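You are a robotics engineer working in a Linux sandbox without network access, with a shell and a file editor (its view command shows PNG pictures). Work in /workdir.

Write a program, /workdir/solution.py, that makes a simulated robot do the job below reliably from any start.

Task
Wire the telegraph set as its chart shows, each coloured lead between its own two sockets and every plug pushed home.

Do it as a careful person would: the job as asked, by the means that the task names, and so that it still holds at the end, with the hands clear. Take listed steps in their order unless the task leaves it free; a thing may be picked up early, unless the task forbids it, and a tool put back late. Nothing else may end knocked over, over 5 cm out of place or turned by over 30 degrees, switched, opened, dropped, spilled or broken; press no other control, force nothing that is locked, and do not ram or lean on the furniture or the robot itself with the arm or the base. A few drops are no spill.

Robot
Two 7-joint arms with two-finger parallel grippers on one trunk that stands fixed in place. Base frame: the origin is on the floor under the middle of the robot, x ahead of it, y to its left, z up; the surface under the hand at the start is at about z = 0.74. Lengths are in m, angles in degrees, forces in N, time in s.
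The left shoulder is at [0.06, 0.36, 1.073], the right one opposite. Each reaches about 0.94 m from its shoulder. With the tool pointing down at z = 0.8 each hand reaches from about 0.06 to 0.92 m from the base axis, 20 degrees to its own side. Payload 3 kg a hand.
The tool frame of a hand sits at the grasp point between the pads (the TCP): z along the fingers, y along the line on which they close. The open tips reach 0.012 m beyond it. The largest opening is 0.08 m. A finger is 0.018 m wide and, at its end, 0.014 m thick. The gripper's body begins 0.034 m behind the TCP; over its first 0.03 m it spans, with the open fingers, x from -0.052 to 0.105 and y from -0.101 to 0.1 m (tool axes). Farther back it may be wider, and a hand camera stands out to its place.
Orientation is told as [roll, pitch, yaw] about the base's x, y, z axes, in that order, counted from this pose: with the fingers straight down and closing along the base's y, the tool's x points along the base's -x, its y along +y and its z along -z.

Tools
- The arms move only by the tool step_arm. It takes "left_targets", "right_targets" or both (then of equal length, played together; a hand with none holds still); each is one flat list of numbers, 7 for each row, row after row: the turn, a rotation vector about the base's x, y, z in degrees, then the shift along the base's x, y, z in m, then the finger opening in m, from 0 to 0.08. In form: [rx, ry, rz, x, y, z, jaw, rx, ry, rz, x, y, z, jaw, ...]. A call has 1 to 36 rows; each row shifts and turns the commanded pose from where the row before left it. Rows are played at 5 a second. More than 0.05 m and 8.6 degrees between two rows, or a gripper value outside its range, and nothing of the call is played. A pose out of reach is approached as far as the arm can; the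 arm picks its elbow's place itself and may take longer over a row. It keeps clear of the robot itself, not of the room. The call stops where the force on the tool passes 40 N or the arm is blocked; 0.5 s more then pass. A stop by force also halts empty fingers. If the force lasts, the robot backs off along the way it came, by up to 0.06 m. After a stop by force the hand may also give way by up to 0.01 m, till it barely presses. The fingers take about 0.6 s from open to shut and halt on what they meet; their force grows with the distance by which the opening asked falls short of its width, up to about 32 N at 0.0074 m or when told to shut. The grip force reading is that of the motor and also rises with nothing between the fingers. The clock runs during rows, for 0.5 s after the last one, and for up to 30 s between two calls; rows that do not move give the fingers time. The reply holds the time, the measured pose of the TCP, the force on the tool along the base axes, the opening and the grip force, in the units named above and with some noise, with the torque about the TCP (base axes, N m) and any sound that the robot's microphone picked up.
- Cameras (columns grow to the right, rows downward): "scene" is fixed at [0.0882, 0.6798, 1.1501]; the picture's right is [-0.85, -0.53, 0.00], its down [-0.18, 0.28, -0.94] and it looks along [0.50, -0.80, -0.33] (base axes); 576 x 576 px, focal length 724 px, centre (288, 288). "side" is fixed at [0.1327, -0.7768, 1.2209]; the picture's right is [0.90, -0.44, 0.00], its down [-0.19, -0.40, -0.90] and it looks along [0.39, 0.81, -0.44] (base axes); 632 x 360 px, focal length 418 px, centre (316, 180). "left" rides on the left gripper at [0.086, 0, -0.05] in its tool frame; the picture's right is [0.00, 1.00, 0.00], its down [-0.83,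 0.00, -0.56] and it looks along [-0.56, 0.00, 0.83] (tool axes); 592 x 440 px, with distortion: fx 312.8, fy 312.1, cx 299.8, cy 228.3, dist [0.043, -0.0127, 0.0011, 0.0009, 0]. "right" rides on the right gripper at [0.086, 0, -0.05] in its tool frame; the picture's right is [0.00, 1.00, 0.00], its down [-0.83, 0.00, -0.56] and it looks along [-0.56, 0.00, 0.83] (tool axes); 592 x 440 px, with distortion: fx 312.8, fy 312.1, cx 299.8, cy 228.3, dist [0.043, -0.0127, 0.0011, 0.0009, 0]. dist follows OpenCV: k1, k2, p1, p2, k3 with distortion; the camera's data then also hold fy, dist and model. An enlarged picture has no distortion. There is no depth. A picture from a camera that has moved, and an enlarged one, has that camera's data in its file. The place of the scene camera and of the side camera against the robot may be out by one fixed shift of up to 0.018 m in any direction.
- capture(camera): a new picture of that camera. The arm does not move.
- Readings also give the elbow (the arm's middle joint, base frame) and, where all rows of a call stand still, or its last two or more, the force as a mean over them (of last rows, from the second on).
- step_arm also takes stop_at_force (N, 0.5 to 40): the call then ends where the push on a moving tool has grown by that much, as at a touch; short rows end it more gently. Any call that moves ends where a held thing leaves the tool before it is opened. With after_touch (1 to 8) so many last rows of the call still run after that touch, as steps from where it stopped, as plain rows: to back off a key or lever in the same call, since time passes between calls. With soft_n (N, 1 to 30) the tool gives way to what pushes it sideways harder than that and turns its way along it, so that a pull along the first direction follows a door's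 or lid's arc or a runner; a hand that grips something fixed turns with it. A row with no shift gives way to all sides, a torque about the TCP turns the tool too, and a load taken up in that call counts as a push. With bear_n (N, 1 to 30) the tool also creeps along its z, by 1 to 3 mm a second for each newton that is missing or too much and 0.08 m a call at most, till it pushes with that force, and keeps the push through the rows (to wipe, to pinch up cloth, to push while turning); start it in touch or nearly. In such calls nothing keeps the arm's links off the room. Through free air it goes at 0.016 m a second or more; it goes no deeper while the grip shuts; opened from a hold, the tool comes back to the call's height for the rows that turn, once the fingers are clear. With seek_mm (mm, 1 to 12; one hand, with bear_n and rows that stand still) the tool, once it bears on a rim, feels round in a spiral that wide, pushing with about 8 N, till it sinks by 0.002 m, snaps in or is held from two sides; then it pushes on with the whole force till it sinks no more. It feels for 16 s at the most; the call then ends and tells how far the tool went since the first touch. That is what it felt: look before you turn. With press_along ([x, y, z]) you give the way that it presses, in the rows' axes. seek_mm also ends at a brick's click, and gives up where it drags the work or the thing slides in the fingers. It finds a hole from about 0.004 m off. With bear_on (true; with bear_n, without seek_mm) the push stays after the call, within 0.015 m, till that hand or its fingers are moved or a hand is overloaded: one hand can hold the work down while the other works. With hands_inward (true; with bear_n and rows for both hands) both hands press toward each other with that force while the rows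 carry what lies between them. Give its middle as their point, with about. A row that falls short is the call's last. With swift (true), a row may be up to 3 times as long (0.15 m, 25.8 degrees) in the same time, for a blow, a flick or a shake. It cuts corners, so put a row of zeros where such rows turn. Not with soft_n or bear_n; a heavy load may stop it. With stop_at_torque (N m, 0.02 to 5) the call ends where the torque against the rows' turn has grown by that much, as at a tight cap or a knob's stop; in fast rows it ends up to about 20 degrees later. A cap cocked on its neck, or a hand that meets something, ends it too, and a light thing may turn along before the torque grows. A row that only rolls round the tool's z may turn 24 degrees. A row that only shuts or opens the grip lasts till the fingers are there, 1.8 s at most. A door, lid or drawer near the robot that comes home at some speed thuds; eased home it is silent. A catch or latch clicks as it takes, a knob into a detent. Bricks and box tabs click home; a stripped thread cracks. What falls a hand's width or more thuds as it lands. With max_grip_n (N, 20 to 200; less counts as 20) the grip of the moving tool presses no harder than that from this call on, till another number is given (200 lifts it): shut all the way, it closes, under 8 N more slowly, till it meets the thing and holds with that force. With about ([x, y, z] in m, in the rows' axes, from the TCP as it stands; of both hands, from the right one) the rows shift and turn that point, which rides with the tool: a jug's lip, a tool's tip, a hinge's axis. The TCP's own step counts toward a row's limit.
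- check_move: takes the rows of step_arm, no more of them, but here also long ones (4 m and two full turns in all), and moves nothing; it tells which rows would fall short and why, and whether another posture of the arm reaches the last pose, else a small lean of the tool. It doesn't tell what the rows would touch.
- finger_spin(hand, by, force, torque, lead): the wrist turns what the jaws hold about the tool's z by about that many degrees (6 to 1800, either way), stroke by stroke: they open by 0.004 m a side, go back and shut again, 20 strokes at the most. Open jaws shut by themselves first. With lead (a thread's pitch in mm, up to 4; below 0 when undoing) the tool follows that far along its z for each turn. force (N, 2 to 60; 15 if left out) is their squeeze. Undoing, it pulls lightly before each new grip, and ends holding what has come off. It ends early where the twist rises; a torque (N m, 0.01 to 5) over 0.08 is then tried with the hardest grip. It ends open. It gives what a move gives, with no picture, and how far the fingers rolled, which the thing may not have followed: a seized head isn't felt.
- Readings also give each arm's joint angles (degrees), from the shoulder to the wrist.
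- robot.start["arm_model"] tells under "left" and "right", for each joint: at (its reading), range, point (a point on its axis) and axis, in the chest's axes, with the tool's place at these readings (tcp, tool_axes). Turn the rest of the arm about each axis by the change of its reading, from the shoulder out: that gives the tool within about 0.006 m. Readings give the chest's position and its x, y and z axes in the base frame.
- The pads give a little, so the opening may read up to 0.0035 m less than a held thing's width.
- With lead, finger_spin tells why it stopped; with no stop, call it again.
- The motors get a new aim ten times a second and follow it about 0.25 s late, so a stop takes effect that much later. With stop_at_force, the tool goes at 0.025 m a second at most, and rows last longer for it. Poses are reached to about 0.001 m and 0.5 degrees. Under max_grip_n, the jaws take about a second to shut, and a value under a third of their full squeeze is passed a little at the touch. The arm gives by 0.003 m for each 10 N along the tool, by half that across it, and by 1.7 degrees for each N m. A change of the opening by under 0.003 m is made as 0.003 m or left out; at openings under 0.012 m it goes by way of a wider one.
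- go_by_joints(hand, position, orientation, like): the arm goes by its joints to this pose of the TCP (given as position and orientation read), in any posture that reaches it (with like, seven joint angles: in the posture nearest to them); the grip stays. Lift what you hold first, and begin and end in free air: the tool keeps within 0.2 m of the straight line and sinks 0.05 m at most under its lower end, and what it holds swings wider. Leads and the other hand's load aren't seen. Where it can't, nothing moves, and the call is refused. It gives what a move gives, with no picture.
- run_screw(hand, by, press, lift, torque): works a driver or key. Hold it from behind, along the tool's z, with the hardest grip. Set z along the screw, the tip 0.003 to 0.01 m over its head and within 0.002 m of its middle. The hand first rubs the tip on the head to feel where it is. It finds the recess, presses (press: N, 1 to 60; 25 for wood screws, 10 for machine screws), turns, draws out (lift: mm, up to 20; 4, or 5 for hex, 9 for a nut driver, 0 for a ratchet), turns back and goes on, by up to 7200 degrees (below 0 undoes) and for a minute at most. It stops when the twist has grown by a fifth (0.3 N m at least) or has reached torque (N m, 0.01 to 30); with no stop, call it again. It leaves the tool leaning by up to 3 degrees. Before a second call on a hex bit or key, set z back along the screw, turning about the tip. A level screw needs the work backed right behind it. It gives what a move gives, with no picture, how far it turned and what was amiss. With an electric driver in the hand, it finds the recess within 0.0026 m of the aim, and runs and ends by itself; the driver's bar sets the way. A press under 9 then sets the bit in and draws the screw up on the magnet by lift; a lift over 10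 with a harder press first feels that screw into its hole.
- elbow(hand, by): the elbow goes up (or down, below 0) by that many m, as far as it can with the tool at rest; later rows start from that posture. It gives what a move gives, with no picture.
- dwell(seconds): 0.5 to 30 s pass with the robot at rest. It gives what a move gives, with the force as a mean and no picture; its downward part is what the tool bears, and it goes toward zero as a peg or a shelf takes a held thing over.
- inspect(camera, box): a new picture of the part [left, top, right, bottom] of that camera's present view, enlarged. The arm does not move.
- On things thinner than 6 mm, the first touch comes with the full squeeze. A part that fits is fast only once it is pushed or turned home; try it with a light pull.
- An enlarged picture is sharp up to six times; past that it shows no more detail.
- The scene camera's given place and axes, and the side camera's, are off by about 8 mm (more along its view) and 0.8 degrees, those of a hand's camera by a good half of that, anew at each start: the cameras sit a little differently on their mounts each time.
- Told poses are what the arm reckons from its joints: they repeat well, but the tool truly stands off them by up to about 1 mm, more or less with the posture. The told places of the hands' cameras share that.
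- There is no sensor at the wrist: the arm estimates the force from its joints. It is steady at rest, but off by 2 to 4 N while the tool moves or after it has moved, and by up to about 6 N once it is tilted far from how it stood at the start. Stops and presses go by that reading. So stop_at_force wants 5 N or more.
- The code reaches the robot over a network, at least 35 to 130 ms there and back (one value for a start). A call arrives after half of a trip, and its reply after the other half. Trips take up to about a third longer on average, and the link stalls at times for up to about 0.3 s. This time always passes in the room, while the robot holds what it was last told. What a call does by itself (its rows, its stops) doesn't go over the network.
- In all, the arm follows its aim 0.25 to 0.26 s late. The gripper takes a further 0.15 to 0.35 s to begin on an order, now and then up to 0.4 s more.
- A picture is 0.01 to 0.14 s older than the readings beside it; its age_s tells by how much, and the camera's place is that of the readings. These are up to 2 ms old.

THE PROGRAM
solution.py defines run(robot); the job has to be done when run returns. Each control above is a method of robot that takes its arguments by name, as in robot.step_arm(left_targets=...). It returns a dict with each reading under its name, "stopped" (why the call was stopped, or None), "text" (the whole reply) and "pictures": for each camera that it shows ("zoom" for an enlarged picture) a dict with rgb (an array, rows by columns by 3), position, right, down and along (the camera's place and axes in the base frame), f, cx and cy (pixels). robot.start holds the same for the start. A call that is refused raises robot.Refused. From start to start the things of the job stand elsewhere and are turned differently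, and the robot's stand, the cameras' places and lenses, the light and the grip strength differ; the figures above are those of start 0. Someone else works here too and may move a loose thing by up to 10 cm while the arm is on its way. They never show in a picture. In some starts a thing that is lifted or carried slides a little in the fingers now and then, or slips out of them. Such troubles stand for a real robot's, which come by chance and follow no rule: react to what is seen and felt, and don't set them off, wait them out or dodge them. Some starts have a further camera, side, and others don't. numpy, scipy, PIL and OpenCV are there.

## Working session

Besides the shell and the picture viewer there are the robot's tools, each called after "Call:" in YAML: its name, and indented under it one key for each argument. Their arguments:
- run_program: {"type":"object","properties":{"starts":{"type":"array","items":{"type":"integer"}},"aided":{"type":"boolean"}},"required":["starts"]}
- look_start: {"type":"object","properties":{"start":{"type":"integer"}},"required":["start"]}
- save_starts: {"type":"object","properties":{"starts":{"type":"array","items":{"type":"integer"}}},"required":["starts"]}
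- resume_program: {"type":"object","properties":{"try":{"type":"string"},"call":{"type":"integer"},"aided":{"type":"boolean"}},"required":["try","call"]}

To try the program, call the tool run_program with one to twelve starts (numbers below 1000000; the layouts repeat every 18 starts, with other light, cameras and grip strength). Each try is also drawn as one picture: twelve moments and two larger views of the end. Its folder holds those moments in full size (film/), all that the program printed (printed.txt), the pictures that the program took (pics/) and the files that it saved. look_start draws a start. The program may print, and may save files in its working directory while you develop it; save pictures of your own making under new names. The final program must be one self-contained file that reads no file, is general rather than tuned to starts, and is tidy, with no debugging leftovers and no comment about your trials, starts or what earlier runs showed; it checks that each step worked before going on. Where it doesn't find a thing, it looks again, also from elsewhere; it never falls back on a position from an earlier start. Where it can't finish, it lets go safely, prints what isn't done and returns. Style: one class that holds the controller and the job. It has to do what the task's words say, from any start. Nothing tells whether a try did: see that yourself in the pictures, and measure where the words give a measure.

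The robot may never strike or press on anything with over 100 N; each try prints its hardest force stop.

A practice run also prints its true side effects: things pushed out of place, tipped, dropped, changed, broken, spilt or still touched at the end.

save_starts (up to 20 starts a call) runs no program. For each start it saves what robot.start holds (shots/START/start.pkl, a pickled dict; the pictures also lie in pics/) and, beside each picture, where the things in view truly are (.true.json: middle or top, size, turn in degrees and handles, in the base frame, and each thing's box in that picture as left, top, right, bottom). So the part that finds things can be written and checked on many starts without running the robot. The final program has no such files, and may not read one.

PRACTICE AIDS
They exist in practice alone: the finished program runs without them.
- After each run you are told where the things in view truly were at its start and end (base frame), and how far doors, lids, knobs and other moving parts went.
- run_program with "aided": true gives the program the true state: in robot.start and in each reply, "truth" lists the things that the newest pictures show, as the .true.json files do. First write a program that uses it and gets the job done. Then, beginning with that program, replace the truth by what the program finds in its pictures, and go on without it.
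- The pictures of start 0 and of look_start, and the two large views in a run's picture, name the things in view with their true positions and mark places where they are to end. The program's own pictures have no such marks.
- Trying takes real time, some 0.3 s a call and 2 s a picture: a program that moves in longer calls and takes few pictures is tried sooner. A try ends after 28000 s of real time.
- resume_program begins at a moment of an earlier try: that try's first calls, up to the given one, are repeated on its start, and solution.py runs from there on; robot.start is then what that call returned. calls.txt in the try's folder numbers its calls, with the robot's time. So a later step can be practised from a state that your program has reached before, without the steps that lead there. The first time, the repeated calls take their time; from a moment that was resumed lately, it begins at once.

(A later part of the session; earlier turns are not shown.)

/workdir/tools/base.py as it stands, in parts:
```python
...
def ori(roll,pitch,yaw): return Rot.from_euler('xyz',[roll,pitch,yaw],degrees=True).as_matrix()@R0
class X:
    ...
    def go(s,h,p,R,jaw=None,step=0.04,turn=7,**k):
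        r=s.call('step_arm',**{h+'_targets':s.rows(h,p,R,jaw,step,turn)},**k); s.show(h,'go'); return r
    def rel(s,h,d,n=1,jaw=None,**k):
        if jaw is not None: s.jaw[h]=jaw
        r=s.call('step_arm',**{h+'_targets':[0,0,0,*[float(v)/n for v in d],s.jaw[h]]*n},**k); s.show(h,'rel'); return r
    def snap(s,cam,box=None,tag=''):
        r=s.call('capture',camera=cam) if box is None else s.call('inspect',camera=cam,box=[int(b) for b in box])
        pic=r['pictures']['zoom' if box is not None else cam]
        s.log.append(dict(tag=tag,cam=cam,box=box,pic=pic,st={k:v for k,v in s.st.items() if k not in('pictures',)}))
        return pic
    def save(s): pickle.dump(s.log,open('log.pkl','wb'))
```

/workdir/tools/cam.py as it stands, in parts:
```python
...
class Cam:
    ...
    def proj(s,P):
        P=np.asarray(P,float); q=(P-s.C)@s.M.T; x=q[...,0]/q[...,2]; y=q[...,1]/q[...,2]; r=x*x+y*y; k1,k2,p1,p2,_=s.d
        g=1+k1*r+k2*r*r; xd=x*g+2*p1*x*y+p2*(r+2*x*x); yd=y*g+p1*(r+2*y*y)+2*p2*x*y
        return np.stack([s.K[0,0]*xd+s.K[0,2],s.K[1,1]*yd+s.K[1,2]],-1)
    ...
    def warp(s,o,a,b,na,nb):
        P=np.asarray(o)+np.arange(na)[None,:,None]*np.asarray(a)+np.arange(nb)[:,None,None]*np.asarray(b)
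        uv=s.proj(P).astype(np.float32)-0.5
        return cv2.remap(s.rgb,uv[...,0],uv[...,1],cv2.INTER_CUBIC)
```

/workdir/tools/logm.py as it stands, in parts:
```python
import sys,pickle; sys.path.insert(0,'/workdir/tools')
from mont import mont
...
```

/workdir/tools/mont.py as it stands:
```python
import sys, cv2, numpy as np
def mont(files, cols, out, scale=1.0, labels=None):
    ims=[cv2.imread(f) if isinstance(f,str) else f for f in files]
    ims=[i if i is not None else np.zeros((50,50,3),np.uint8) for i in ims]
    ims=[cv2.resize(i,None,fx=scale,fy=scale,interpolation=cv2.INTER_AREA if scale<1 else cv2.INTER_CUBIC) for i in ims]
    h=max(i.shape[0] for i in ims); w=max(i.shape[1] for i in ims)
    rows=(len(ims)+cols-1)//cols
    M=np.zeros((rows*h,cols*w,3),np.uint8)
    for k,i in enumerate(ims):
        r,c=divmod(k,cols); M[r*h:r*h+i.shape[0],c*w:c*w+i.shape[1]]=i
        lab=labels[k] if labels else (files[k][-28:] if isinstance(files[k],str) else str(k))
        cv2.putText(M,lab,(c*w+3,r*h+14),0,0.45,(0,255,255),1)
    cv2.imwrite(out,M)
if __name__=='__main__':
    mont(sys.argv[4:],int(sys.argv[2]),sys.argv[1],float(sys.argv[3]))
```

View /workdir/start0/pics/000_scene.png

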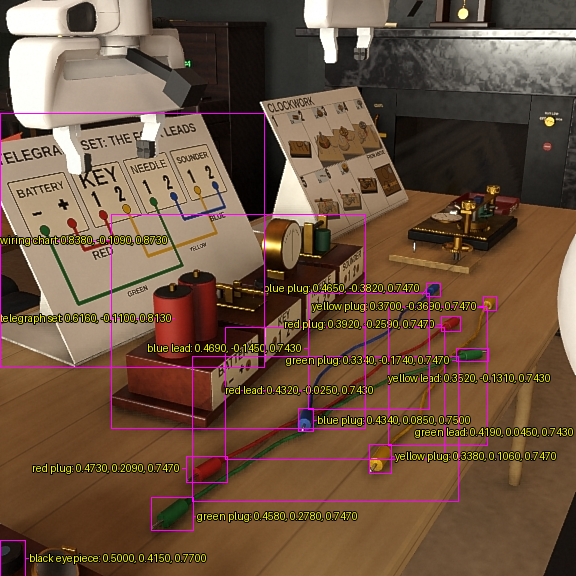

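```bash
cd /workdir && cat tools/e6.py && cat > tools/allv.py <<'E'
import pickle,sys,numpy as np,cv2,glob
def load(s):
    d=glob.glob(f'/workdir/runs/00[78]_start{s}/log.pkl')[0]; return pickle.load(open(d,'rb'))
if __name__=='__main__':
    idx=eval(sys.argv[1]); starts=eval(sys.argv[2]); cols=int(sys.argv[3]); sc=float(sys.argv[4])
    ims=[]
    for s in starts:
        L=load(s)
        for i in idx:
            im=cv2.resize(L[i]['pic']['rgb'][::-1,::-1],None,fx=sc,fy=sc,interpolation=cv2.INTER_AREA).copy()
            cv2.putText(im,f'{s}:{i}',(5,15),0,.5,(255,255,255),1); ims.append(im)
    while len(ims)%cols: ims.append(ims[0]*0)
    cv2.imwrite('/workdir/tmp/m1.png',np.vstack([np.hstack(ims[i:i+cols]) for i in range(0,len(ims),cols)])[...,::-1])
E
python3 tools/allv.py '[0,1,4]' '[0,1,2,3]' 3 0.85
```

```text
def both(x,pl,Rl,pr,Rr):
    a=x.rows('left',pl,Rl); b=x.rows('right',pr,Rr); n=max(len(a),len(b))//7
    def sp(r):
        r=np.array(r).reshape(-1,7); return [float(v) for v in [*(r[:,:6].sum(0)/n),r[0,6]]]*n
    x.call('step_arm',left_targets=sp(a),right_targets=sp(b))
def run(robot):
    x=X(robot)
    both(x,[0.43,0.17,0.98],ori(0,-10,0),[0.43,-0.17,0.98],ori(0,-10,0)); x.snap('left',tag='set'); x.snap('right',tag='set')
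    both(x,[0.53,0.2,1.02],ori(0,20,0),[0.53,-0.2,1.02],ori(0,20,0)); x.snap('left',tag='top'); x.snap('right',tag='top')
    both(x,[0.55,0.05,1.1],ori(0,-28,0),[0.45,-0.35,1.02],ori(0,0,0)); x.snap('left',tag='chart')
    x.save()
```

View /workdir/tmp/m1.png

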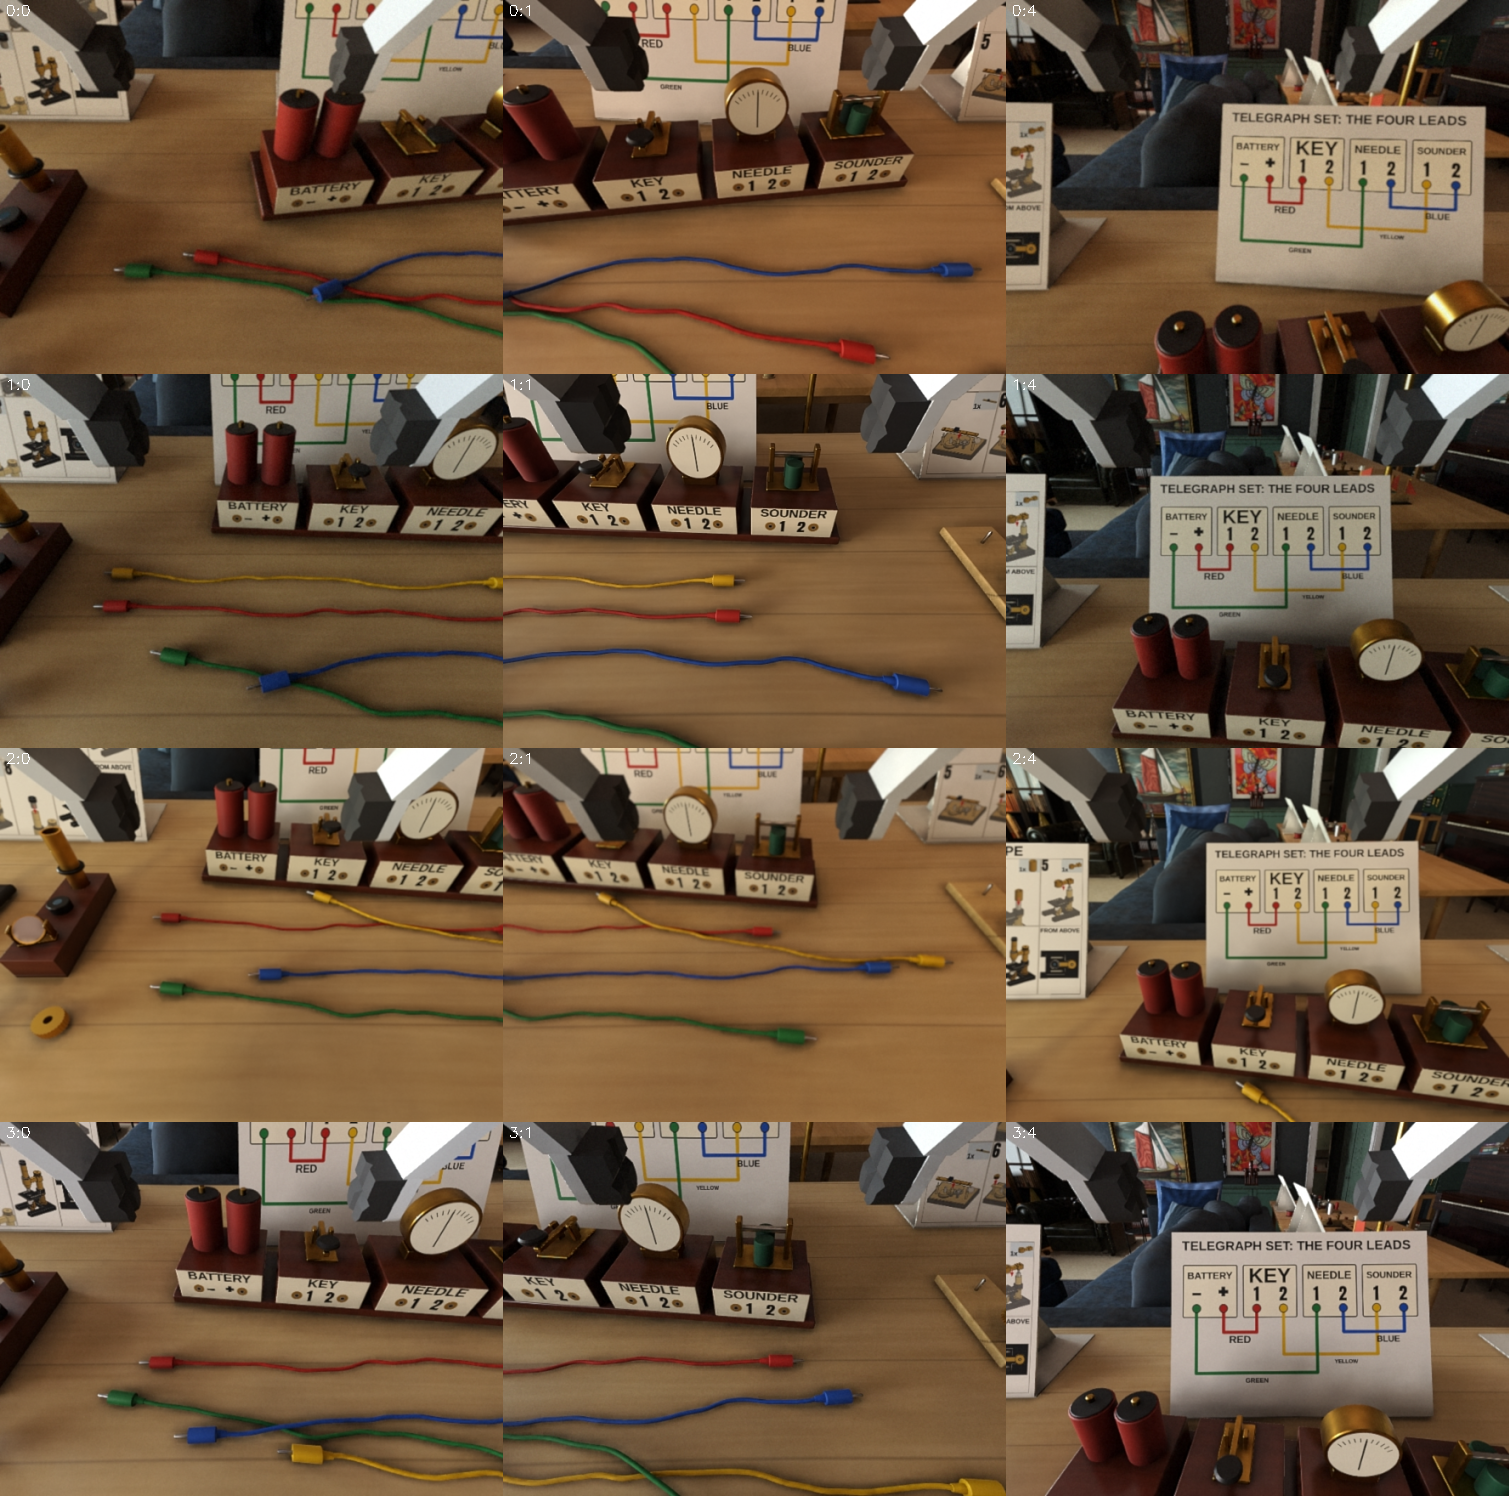

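```bash
cd /workdir && cat > tools/tops.py <<'E'
import sys; sys.path.insert(0,'/workdir/tools')
from allv import *; from cam import *
ims=[]
for s in eval(sys.argv[1]):
    L=load(s); k=1/600
    w=[Cam(L[i]['pic']).warp([0.85,0.6,0.745],[0,-k,0],[-k,0,0],720,360) for i in (2,3)]
    im=np.hstack([w[0][:,:360],w[1][:,360:]]).copy(); cv2.putText(im,str(s),(5,20),0,.7,(255,255,255),2); ims.append(im)
cv2.imwrite('/workdir/tmp/m1.png',np.vstack([np.hstack(ims[i:i+2]) for i in range(0,len(ims),2)])[...,::-1])
E
python3 tools/tops.py 'range(0,10)' && cp tmp/m1.png tmp/m2.png && python3 tools/tops.py 'range(10,18)'
```

```text
(no output)
```

View /workdir/tmp/m2.png

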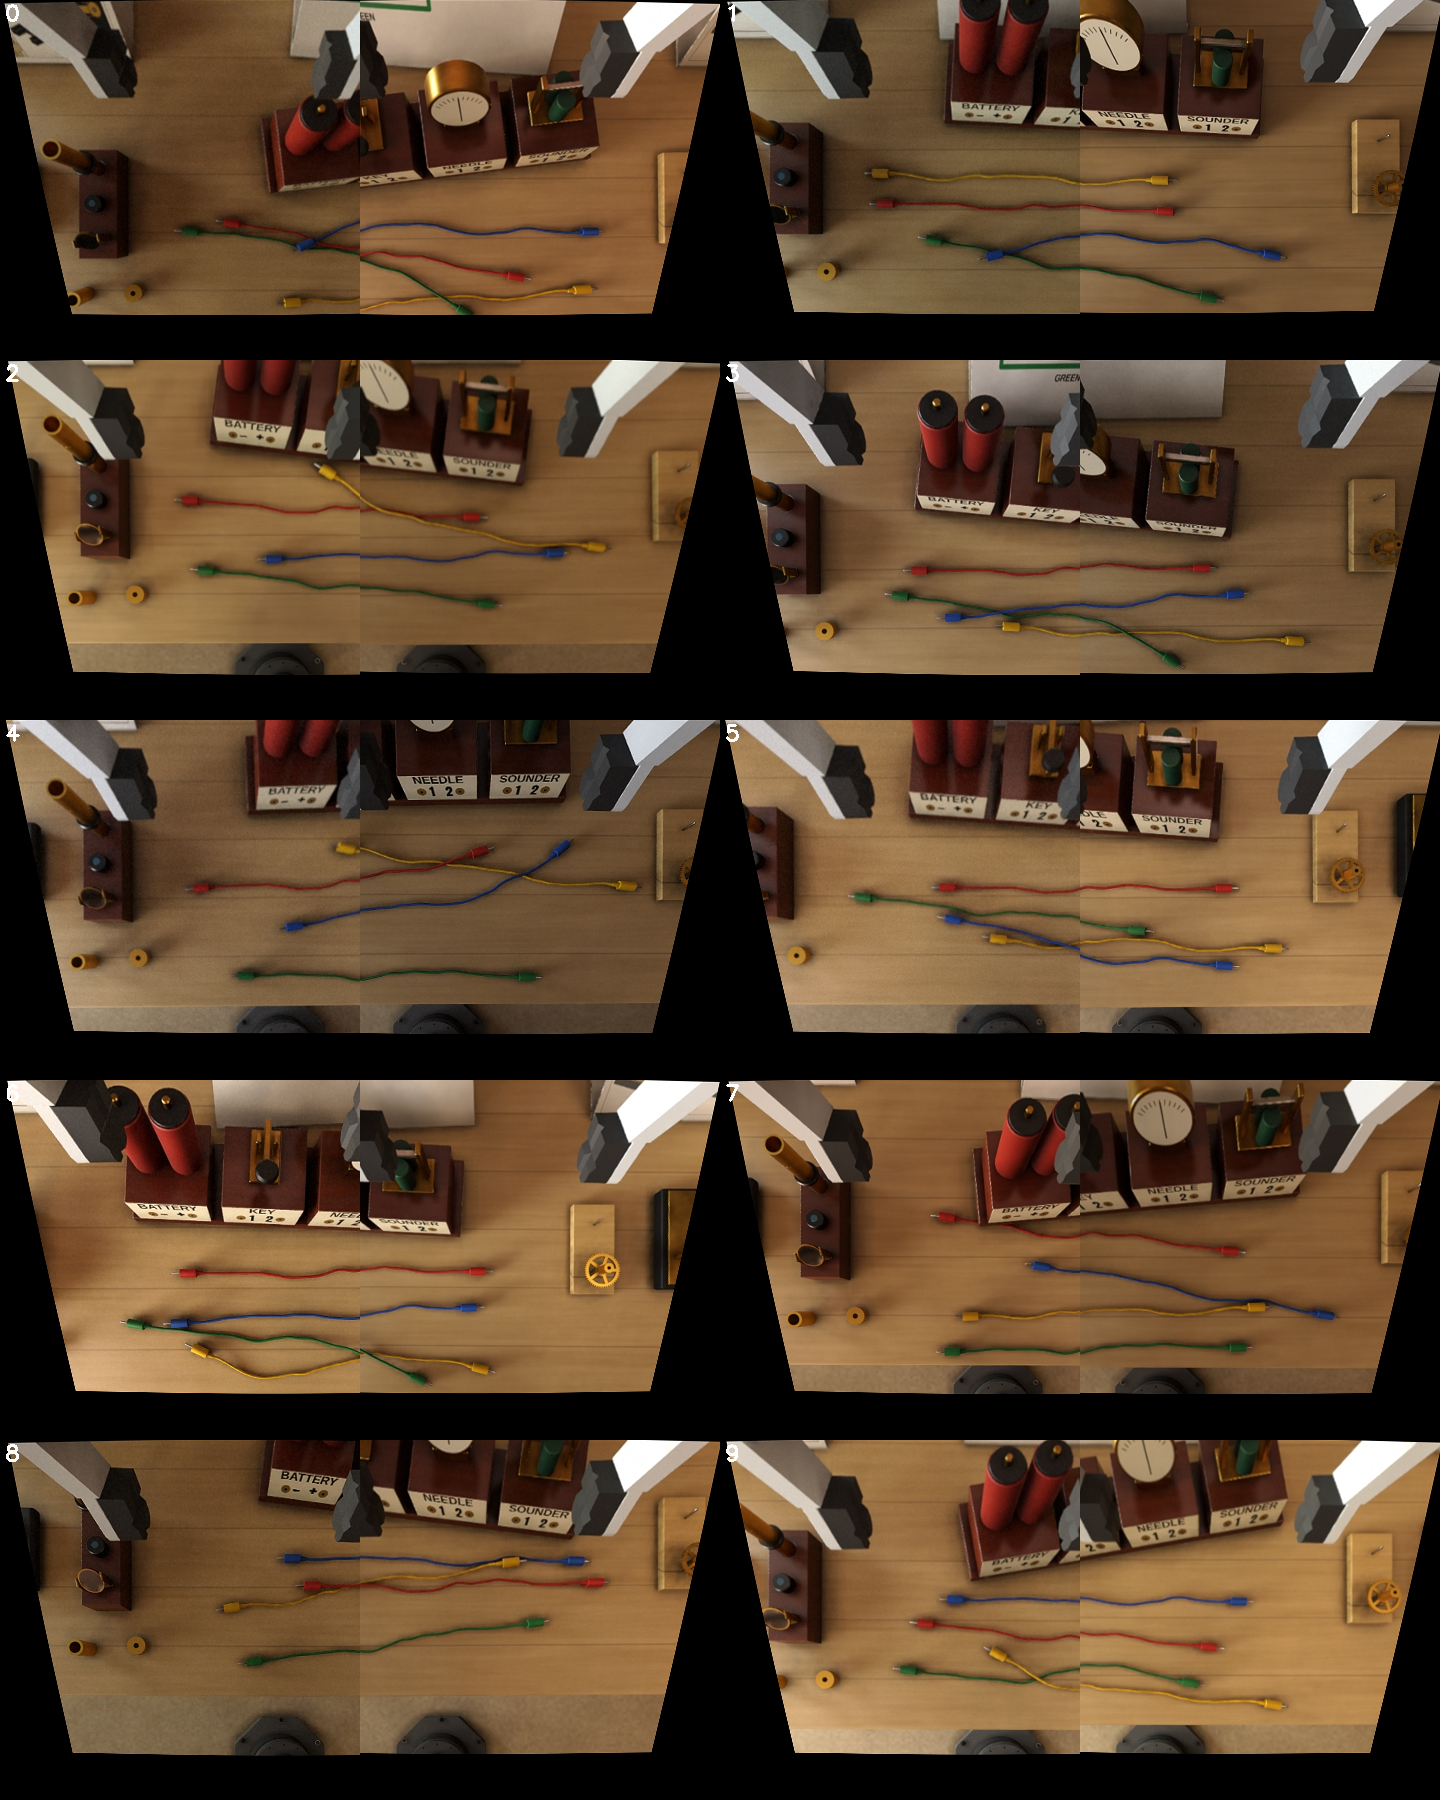

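View /workdir/tmp/m1.png

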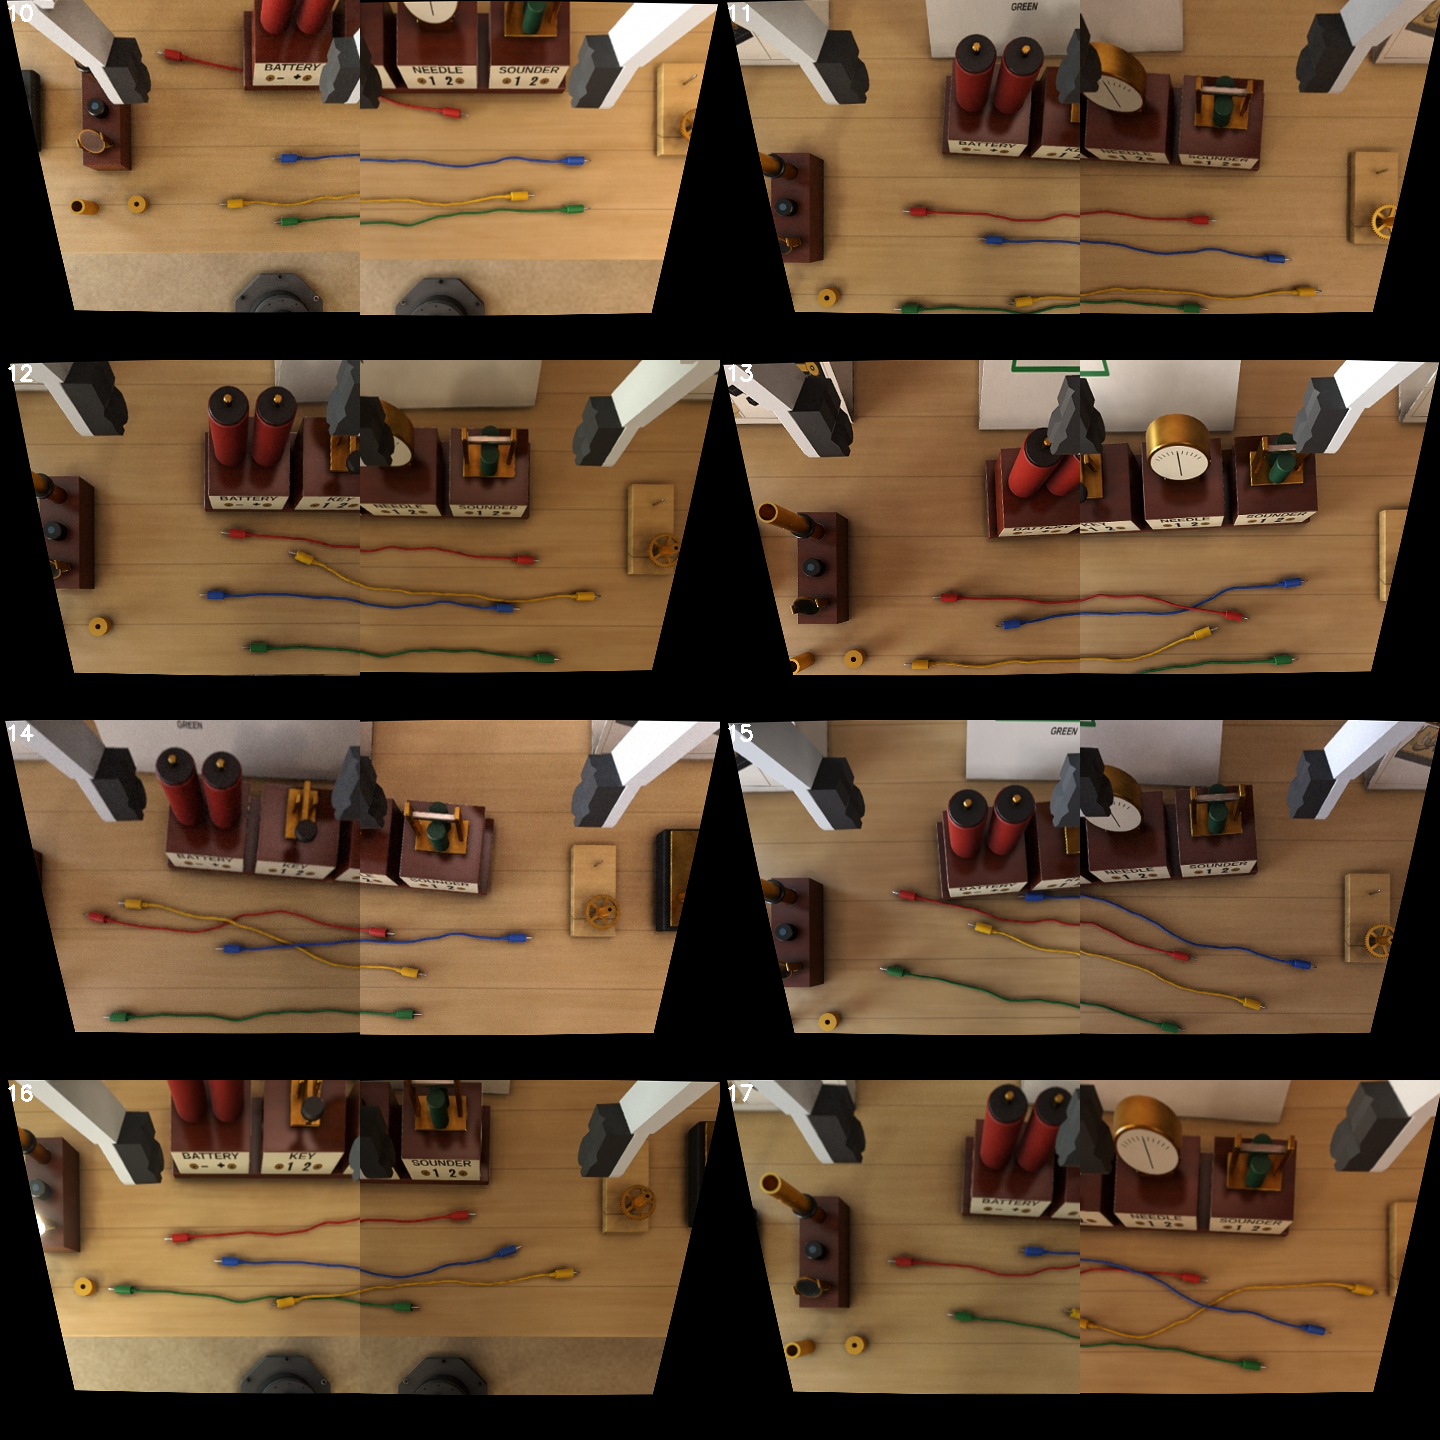

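```bash
cd /workdir && cat > tools/colstat.py <<'E'
import sys; sys.path.insert(0,'/workdir/tools')
from allv import *; from cam import *; import json
np.set_printoptions(precision=2,suppress=True,linewidth=200)
def truth(s):
    T={}
    for f in glob.glob(f'/workdir/shots/{s}/pics/*.true.json'):
        d=json.load(open(f)); 
        for t in (d if isinstance(d,list) else d.get('things',d)):
            T[(t['name'],tuple(t.get('middle',t.get('top'))))]=t
    return list(T.values())
if __name__=='__main__':
    print(truth(0)[0])
    for s in range(18):
        L=load(s); T=truth(s)
        for i in (2,3):
            c=Cam(L[i]['pic']); rgb=c.rgb.astype(float)
            tab=np.median(rgb[:300].reshape(-1,3),0); ch=lambda p:np.log((p[[0,2]]+4)/(p[1]+4))
            out=f'{s} {i} tab {tab} {ch(tab)}'
            for col in ('red','yellow','green','blue'):
                v=[]
                for t in T:
                    if t['name']==col+' plug':
                        u=c.proj(t['middle']).astype(int)
                        if 20<u[0]<570 and 20<u[1]<330:
                            p=rgb[u[1]-18:u[1]+18,u[0]-18:u[0]+18]; p=cv2.blur(p,(7,7)).reshape(-1,3); q=np.log((p[:,[0,2]]+4)/(p[:,[1]]+4))-ch(tab)
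                            d={'red':[1,0],'yellow':[0,-1],'green':[-1,-.3],'blue':[-.5,1]}[col]; k=np.argmax(q@d); v.append(np.r_[q[k],p[k].max()/tab.max()])
                out+=f' {col[0]} {np.mean(v,0) if v else None}'
            print(out)
E
python3 tools/colstat.py
```

```text
Traceback (most recent call last):
  File "/workdir/tools/colstat.py", line 12, in <module>
    print(truth(0)[0])
          ~~~~~^^^
  File "/workdir/tools/colstat.py", line 9, in truth
    T[(t['name'],tuple(t.get('middle',t.get('top'))))]=t
                 ~~~~~^^^^^^^^^^^^^^^^^^^^^^^^^^^^^^
TypeError: 'NoneType' object is not iterable
```

```bash
cd /workdir && python3 - <<'E'
import pickle
for r in ('004_start0','005_start0'):
    L=pickle.load(open(f'runs/{r}/log.pkl','rb'))
    print(r,[(i,l['tag'],l['cam'],l['box']) for i,l in enumerate(L)])
E
cat tools/logm.py; cat tools/e7.py; cat runs/009_start10/calls.txt | tail -30 | cut -c1-200
```

```text
004_start0 [(0, '', 'left', None), (1, '', 'left', None), (2, '', 'left', None), (3, '', 'left', [230, 280, 370, 385]), (4, '', 'left', None), (5, '', 'left', [230, 280, 370, 385]), (6, '', 'left', None), (7, '', 'left', None), (8, '', 'left', [230, 280, 370, 385]), (9, '', 'right', None), (10, '', 'right', [200, 230, 400, 380])]
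005_start0 [(0, '', 'right', [230, 270, 370, 375]), (1, '', 'right', [230, 270, 370, 375]), (2, '', 'right', [230, 270, 370, 375]), (3, '', 'right', [230, 270, 370, 375]), (4, '', 'right', [230, 270, 370, 375]), (5, '', 'right', [230, 270, 370, 375]), (6, '', 'left', None), (7, '', 'left', [230, 300, 370, 405])]
import sys,pickle; sys.path.insert(0,'/workdir/tools')
from mont import mont
L=pickle.load(open(sys.argv[1]+'/log.pkl','rb')); cols=int(sys.argv[2]); sc=float(sys.argv[3])
idx=eval(sys.argv[4]) if len(sys.argv)>4 else range(len(L))
idx=[i for i in idx if i<len(L)]
mont([L[i]['pic']['rgb'][...,::-1].copy() for i in idx],cols,'/workdir/tmp/m1.png',sc,[f"{i} {L[i]['cam']} {L[i]['tag']}" for i in idx]); print(len(L))
def run(robot):
    x=X(robot); h='left'
    def show(h,tag=''):
        if tag=='go' and not x.st['stopped']: return
        print(np.round(np.array(x.st[h+'_position'])*1000).astype(int),x.st[h+'_ft_force'],x.st[h+'_opening'],(x.st['stopped'] or '')[:10],[l for l in x.last['text'].split('\n') if l.startswith('heard')] or '')
    x.show=show
    pl=max([q for q in robot.start['truth'] if q['name']=='red plug'],key=lambda q:q['centre'][1])
    c=np.array(pl['centre']); psi=pl['yaw']+90; d=np.array([np.cos(np.radians(psi)),np.sin(np.radians(psi)),0])
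    deep=c[0]>0.7
    R=ori(0,-5 if deep else 25,psi)
    g=c-d*0.002; g[2]=0.754
    if not deep: R=ori(0,-10,psi-180); 
    x.go(h,g+[0,0,0.2],R,jaw=0.03); x.go(h,g+[0,0,0.03],R);
    x.go(h,g,R,stop_at_force=10); x.rel(h,[0,0,0],2,jaw=0.0); x.rel(h,[0,0,0.003],1)
    x.snap('scene')
    pull=np.array([-0.9,-0.43,0]) if deep else np.array([-1,-0.1,0])
    for i in range(14):
        x.rel(h,pull*0.012,3,stop_at_force=15)
        if x.st['stopped']: x.snap('scene')
    x.snap('scene'); x.rel(h,[0,0,0],2,jaw=0.03); x.rel(h,[0,0,0.15],4); x.snap('scene')
    x.save()
1 3.1 s step_arm
2 4.7 s step_arm
3 6.5 s step_arm
4 8.0 s step_arm
5 8.8 s step_arm
6 8.9 s capture
7 10.2 s step_arm
8 11.4 s step_arm
9 12.6 s step_arm
10 13.8 s step_arm
11 15.0 s step_arm
12 16.3 s step_arm
13 17.5 s step_arm
14 18.7 s step_arm
15 19.9 s step_arm
16 21.1 s step_arm
17 22.4 s step_arm
18 23.6 s step_arm
19 24.8 s step_arm
20 26.0 s step_arm
21 26.1 s capture
22 28.9 s step_arm
23 30.3 s step_arm
24 30.4 s capture
```

```bash
cd /workdir && sed -i "s/t.get('middle',t.get('top'))/t.get('centre',t.get('top',[0]))/; s/t\['middle'\]/t['centre']/" tools/colstat.py && python3 tools/colstat.py
```

```text
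{'name': 'red lead', 'centre': [0.432, -0.025, 0.743], 'corners': [[0.469, 0.186, 0.747], [0.469, 0.186, 0.747], [0.396, -0.237, 0.747], [0.396, -0.237, 0.747]], 'top_z': 0.747}
0 2 tab [98. 68. 39.] [ 0.35 -0.52] r [1.24 0.2  0.87] y None g [-1.04 -0.3   0.4 ] b [-0.82  1.2   0.74]
0 3 tab [138.  93.  53.] [ 0.38 -0.53] r [1.16 0.23 0.87] y [ 0.06 -1.81  1.13] g None b [-0.82  1.2   0.61]
1 2 tab [107.  84.  53.] [ 0.23 -0.43] r [1.28 0.08 0.51] y [ 0.24 -1.32  0.55] g [-1.13 -0.26  0.61] b [-0.88  1.19  0.84]
1 3 tab [122.  89.  55.] [ 0.3  -0.46] r [1.06 0.26 0.99] y [ 0.06 -1.16  1.25] g [-1.16 -0.28  0.57] b [-0.86  1.22  0.75]
2 2 tab [134.  99.  59.] [ 0.29 -0.49] r [1.14 0.18 0.84] y [ 0.03 -1.27  1.32] g [-1.04 -0.27  0.58] b [-0.72  1.12  0.7 ]
2 3 tab [121.  87.  50.] [ 0.32 -0.52] r [1.17 0.22 0.99] y [ 0.12 -1.27  0.98] g [-1.09 -0.29  0.5 ] b [-0.76  1.15  0.74]
3 2 tab [130.  99.  65.] [ 0.26 -0.4 ] r [1.1  0.25 0.85] y [ 0.07 -1.48  1.24] g [-1.03 -0.25  0.46] b [-0.83  1.13  0.92]
3 3 tab [112.  84.  54.] [ 0.28 -0.42] r [1.15 0.26 1.07] y [ 0.06 -1.6   1.16] g [-1.12 -0.24  0.58] b [-0.87  1.17  0.94]
4 2 tab [122.  93.  62.] [ 0.26 -0.39] r [1.13 0.24 0.89] y [ 0.06 -1.5   1.29] g [-1.16 -0.31  0.53] b [-0.81  1.16  0.76]
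4 3 tab [104.  77.  50.] [ 0.29 -0.41] r [1.19 0.18 0.85] y [ 0.13 -1.3   0.93] g [-1.19 -0.26  0.58] b [-0.87  1.17  0.89]
5 2 tab [146. 113.  73.] [ 0.25 -0.42] r [1.13 0.23 0.92] y [ 0.1  -1.33  1.11] g [-0.9  -0.31  0.36] b [-0.72  1.11  0.8 ]
5 3 tab [155. 120.  78.] [ 0.25 -0.41] r [1.19 0.21 0.99] y [ 0.09 -1.27  1.2 ] g [-0.96 -0.24  0.58] b [-0.7   1.07  0.8 ]
6 2 tab [160. 121.  73.] [ 0.27 -0.48] r [1.18 0.01 0.57] y [ 0.23 -1.57  0.75] g [-0.97 -0.35  0.28] b [-0.69  1.07  0.81]
6 3 tab [153. 115.  69.] [ 0.28 -0.49] r [1.17 0.24 0.99] y [ 0.17 -1.49  0.89] g [-0.98 -0.28  0.4 ] b [-0.79  1.13  0.82]
7 2 tab [138.  96.  56.] [ 0.35 -0.51] r [1.18 0.17 0.84] y [ 0.11 -1.47  1.1 ] g [-1.1  -0.28  0.54] b [-0.8   1.16  0.76]
7 3 tab [125.  87.  50.] [ 0.35 -0.52] r [1.18 0.22 1.  ] y [ 0.07 -1.56  1.18] g [-1.13 -0.31  0.5 ] b [-0.74  1.13  0.48]
8 2 tab [117.  87.  51.] [ 0.28 -0.5 ] r [1.25 0.18 0.92] y [ 0.15 -1.52  1.06] g [-1.12 -0.36  0.45] b [-0.74  1.15  0.64]
8 3 tab [138. 104.  64.] [ 0.27 -0.46] r [1.24 0.12 0.74] y [ 0.14 -1.46  1.16] g [-1.04 -0.28  0.63] b [-0.63  1.03  0.51]
9 2 tab [158. 119.  73.] [ 0.28 -0.47] r [1.12 0.21 0.85] y [ 0.1  -1.38  1.12] g [-0.99 -0.25  0.53] b [-0.72  1.1   0.7 ]
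9 3 tab [175. 131.  78.] [ 0.28 -0.5 ] r [1.14 0.22 0.95] y [ 0.08 -1.34  1.1 ] g [-1.07 -0.28  0.57] b [-0.72  1.09  0.68]
10 2 tab [168. 131.  86.] [ 0.24 -0.41] r None y [ 0.1  -1.47  1.12] g [-1.06 -0.37  0.52] b [-0.72  1.05  0.72]
10 3 tab [183. 143.  95.] [ 0.24 -0.4 ] r [1.08 0.15 0.93] y [ 0.09 -1.41  1.2 ] g [-1.09 -0.35  0.58] b [-0.66  1.02  0.7 ]
11 2 tab [148. 113.  70.] [ 0.26 -0.46] r [1.22 0.1  0.67] y [ 0.13 -1.36  0.97] g None b [-0.68  1.11  0.68]
11 3 tab [133.  97.  58.] [ 0.3  -0.49] r [1.23 0.2  0.92] y [ 0.11 -1.68  0.94] g None b [-0.73  1.18  0.49]
12 2 tab [127.  95.  59.] [ 0.28 -0.45] r [1.16 0.22 0.98] y [ 0.09 -1.53  1.17] g [-1.06 -0.27  0.51] b [-0.75  1.11  0.81]
12 3 tab [131.  93.  51.] [ 0.33 -0.57] r [1.11 0.24 0.97] y [ 0.14 -1.45  0.9 ] g [-1.22 -0.25  0.54] b [-0.72  1.18  0.56]
13 2 tab [131.  91.  56.] [ 0.35 -0.46] r [1.18 0.06 0.59] y [ 0.2  -1.44  0.71] g None b [-0.8   1.16  0.75]
13 3 tab [143. 105.  67.] [ 0.3  -0.43] r [1.15 0.22 0.86] y [ 0.05 -1.29  1.18] g [-1.27 -0.32  0.47] b [-0.8   1.16  0.74]
14 2 tab [127.  97.  64.] [ 0.26 -0.4 ] r [1.27 0.21 0.81] y [ 0.11 -1.45  1.03] g [-1.   -0.29  0.35] b [-0.67  1.08  0.86]
14 3 tab [165. 126.  84.] [ 0.26 -0.39] r [1.   0.27 0.9 ] y [ 0.09 -1.07  1.07] g [-0.97 -0.19  0.54] b [-0.7   1.09  0.82]
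15 2 tab [132. 101.  70.] [ 0.26 -0.35] r [1.1  0.21 0.76] y [ 0.06 -1.35  1.21] g [-1.   -0.34  0.26] b [-0.77  1.11  0.8 ]
15 3 tab [121.  89.  60.] [ 0.3  -0.37] r [1.15 0.25 0.9 ] y [ 0.11 -1.32  1.03] g None b [-0.75  1.14  0.57]
16 2 tab [165. 130.  80.] [ 0.23 -0.47] r [1.08 0.24 1.  ] y [ 0.1  -1.29  1.08] g [-1.03 -0.23  0.57] b [-0.73  1.09  0.8 ]
16 3 tab [124.  92.  54.] [ 0.29 -0.5 ] r [1.13 0.19 0.98] y [ 0.09 -1.41  1.1 ] g [-0.99 -0.27  0.52] b [-0.69  1.1   0.66]
17 2 tab [129. 102.  63.] [ 0.23 -0.46] r [1.11 0.23 0.87] y [ 0.09 -1.28  1.12] g [-1.07 -0.27  0.54] b [-0.73  1.15  0.75]
17 3 tab [144.  99.  56.] [ 0.36 -0.54] r [1.18 0.21 0.92] y [ 0.17 -1.54  0.84] g [-1.11 -0.26  0.49] b [-0.69  1.15  0.44]
```

```bash
cd /workdir && python3 tools/logm.py runs/004_start0 3 0.9 '[2,3,5,7,8,10]'
```

```text
11
```

View /workdir/tmp/m1.png

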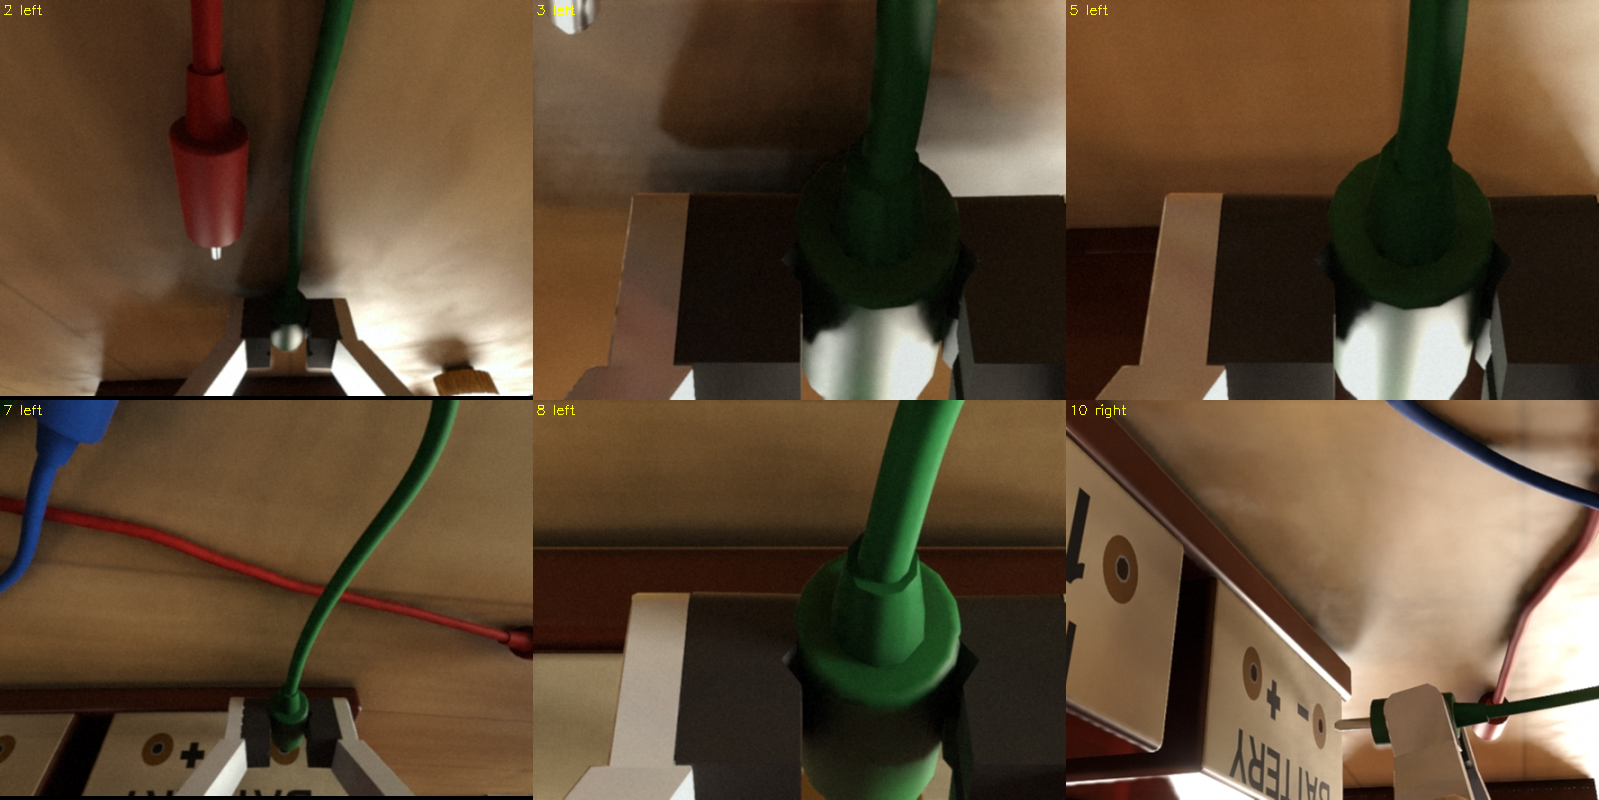

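```bash
cd /workdir && cat > tools/e8.py <<'E'
def run(robot):
    x=X(robot); h='left'; out=[]
    def show(h,tag=''):
        if tag=='go' and not x.st['stopped']: return
        out.append('%s F%.0f%s%s'%(np.round(np.array(x.st[h+'_position'][:2])*1000).astype(int),np.linalg.norm(x.st[h+'_ft_force']),'!' if x.st['stopped'] else '',''.join(l for l in x.last['text'].split('\n') if l.startswith('heard'))))
    x.show=show
    r=robot.check_move(left_targets=[0,0,90,0.3,-0.5,-0.25,0.08]); open('cm.txt','w').write(str({k:v for k,v in r.items() if k!='pictures'}))
    r=robot.check_move(left_targets=[0,0,90,-0.1,0.1,-0.25,0.08]); open('cm.txt','a').write('\n'+str({k:v for k,v in r.items() if k!='pictures'}))
    r=robot.check_move(left_targets=[0,0,170,-0.1,0.1,-0.25,0.08,0,0,90,0,0,0,0.08]); open('cm.txt','a').write('\n'+str({k:v for k,v in r.items() if k!='pictures'}))
    r=robot.check_move(left_targets=[0,0,-170,-0.1,0.1,-0.25,0.08,0,0,-90,0,0,0,0.08]); open('cm.txt','a').write('\n'+str({k:v for k,v in r.items() if k!='pictures'}))
    pl=max([q for q in robot.start['truth'] if q['name']=='red plug'],key=lambda q:q['centre'][1])
    c=np.array(pl['centre']); psi=pl['yaw']+90; d=np.array([np.cos(np.radians(psi)),np.sin(np.radians(psi)),0])
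    R=ori(0,-5,psi); print(c,psi)
    g=c-d*0.002; g[2]=0.754
    x.go(h,g+[0,0,0.2],R,jaw=0.03); x.go(h,g+[0,0,0.03],R);
    x.go(h,g,R,stop_at_force=10); x.rel(h,[0,0,0],2,jaw=0.0); x.rel(h,[0,0,0.02],1)
    x.go('right',[0.55,0.02,1.05],ori(0,0,20))
    x.go(h,g+[-0.06,0,0.02],ori(0,-5,psi+30))
    x.go(h,g+[-0.11,-0.03,0.02],ori(0,-5,psi+60))
    x.snap('right')
    pull=np.array([-0.93,-0.37,0])
    for i in range(16):
        x.rel(h,pull*0.012,3,stop_at_force=15)
        if i%4==3: x.snap('right')
        if np.linalg.norm(x.st[h+'_ft_force'])>27: break
    x.snap('right'); x.rel(h,[0,0,-0.018],2);x.rel(h,[0,0,0],2,jaw=0.03); x.rel(h,[0,0,0.15],4); x.snap('right')
    print(*out); x.save()
E
cat tools/base.py tools/e8.py > solution.py
```

```text
(no output)
```

Call:
run_program:
  starts: [10,28]
  aided: true

```text
start 10: the program ran to its end; ended at 32 s after 38 calls; force stops 0; side effects: none; picture: runs/010_start10/film.png
truly, at the start (base frame, m): red lead middle [0.713, 0.076, 0.743]; red plug middle [0.759, 0.31, 0.747], turned -11.0 degrees; red plug middle [0.666, -0.157, 0.747], turned 170.0 degrees; yellow lead middle [0.515, -0.031, 0.743]; yellow plug middle [0.505, 0.207, 0.747], turned 3.0 degrees; yellow plug middle [0.527, -0.268, 0.747], turned -177.0 degrees; blue lead middle [0.586, -0.123, 0.743]; blue plug middle [0.582, 0.115, 0.747], turned 0.0 degrees; blue plug middle [0.586, -0.361, 0.747], turned -180.0 degrees; green lead middle [0.491, -0.123, 0.743]; green plug middle [0.474, 0.115, 0.747], turned 4.0 degrees; green plug middle [0.506, -0.36, 0.747], turned -176.0 degrees; knurled nut middle [0.505, 0.37, 0.747], turned -90.0 degrees; telegraph set middle [0.761, -0.076, 0.815], turned -90.0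 degrees; swivel mirror middle [0.594, 0.415, 0.784], turned -75.0 degrees; new wheel middle [0.63, -0.535, 0.772], turned -90.0 degrees
truly, at the end (base frame, m): red lead middle [0.702, 0.075, 0.743]; red plug middle [0.649, 0.284, 0.747], turned 48.0 degrees; red plug middle [0.666, -0.157, 0.747], turned 170.0 degrees; yellow lead middle [0.515, -0.031, 0.743]; yellow plug middle [0.505, 0.207, 0.747], turned 3.0 degrees; yellow plug middle [0.527, -0.268, 0.747], turned -177.0 degrees; blue lead middle [0.586, -0.123, 0.743]; blue plug middle [0.582, 0.115, 0.747], turned 0.0 degrees; blue plug middle [0.586, -0.361, 0.747], turned -180.0 degrees; green lead middle [0.491, -0.123, 0.743]; green plug middle [0.474, 0.115, 0.747], turned 4.0 degrees; green plug middle [0.506, -0.36, 0.747], turned -176.0 degrees; black eyepiece middle [0.65, 0.415, 0.77], turned -90.0 degrees; optics block middle [0.65, 0.415, 0.757], turned -90.0 degrees; swivel mirror middle [0.594, 0.415, 0.784], turned -75.0 degrees; lens tube middle [0.705, 0.415, 0.8], turned -90.0 degrees
[0.759 0.31  0.747] 79.0
[758 308] F2 [758 306] F5 [651 282] F2 [650 282] F2 [650 282] F2 [650 282] F2 [650 282] F2 [650 282] F2 [650 282] F2 [650 282] F2 [650 282] F2 [650 282] F2 [650 282] F2 [650 282] F2 [650 282] F2 [650 282] F2 [650 282] F2 [650 282] F2 [651 282] F3 [650 282] F4 [650 282] F2

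start 28: the program ran to its end; ended at 35 s after 38 calls; force stops 0; side effects: none; picture: runs/010_start28/film.png
truly, at the start (base frame, m): red lead middle [0.713, 0.076, 0.743]; red plug middle [0.759, 0.31, 0.747], turned -11.0 degrees; red plug middle [0.666, -0.157, 0.747], turned 170.0 degrees; yellow lead middle [0.515, -0.031, 0.743]; yellow plug middle [0.505, 0.207, 0.747], turned 3.0 degrees; yellow plug middle [0.527, -0.268, 0.747], turned -177.0 degrees; blue lead middle [0.586, -0.123, 0.743]; blue plug middle [0.582, 0.115, 0.747], turned 0.0 degrees; blue plug middle [0.586, -0.361, 0.747], turned -180.0 degrees; green lead middle [0.491, -0.123, 0.743]; green plug middle [0.474, 0.115, 0.747], turned 4.0 degrees; green plug middle [0.506, -0.36, 0.747], turned -176.0 degrees; knurled nut middle [0.505, 0.37, 0.747], turned -90.0 degrees; new wheel middle [0.63, -0.535, 0.772], turned -90.0 degrees; swivel mirror middle [0.594, 0.415, 0.784], turned -75.0 degrees; wheel stand middle [0.67, -0.535, 0.756], turned -90.0 degrees
truly, at the end (base frame, m): red lead middle [0.703, 0.075, 0.743]; red plug middle [0.658, 0.29, 0.747], turned 44.0 degrees; red plug middle [0.666, -0.157, 0.747], turned 170.0 degrees; yellow lead middle [0.515, -0.031, 0.743]; yellow plug middle [0.505, 0.207, 0.747], turned 3.0 degrees; yellow plug middle [0.527, -0.268, 0.747], turned -177.0 degrees; blue lead middle [0.586, -0.123, 0.743]; blue plug middle [0.582, 0.115, 0.747], turned 0.0 degrees; blue plug middle [0.586, -0.361, 0.747], turned -180.0 degrees; green lead middle [0.491, -0.123, 0.743]; green plug middle [0.474, 0.115, 0.747], turned 4.0 degrees; green plug middle [0.506, -0.36, 0.747], turned -176.0 degrees; black eyepiece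 middle [0.65, 0.415, 0.77], turned -90.0 degrees; optics block middle [0.65, 0.415, 0.757], turned -90.0 degrees; lens tube middle [0.705, 0.415, 0.8], turned -90.0 degrees; swivel mirror middle [0.594, 0.415, 0.784], turned -75.0 degrees
[0.759 0.31  0.747] 79.0
[758 307] F1 [758 306] F3 [656 285] F1 [656 285] F1 [656 285] F1 [656 285] F1 [656 285] F1 [656 285] F1 [656 285] F1 [656 285] F1 [656 285] F1 [656 285] F1 [656 285] F1 [656 285] F1 [656 285] F1 [656 285] F1 [656 285] F1 [656 285] F1 [656 284] F2 [656 284] F1 [655 284] F1
```

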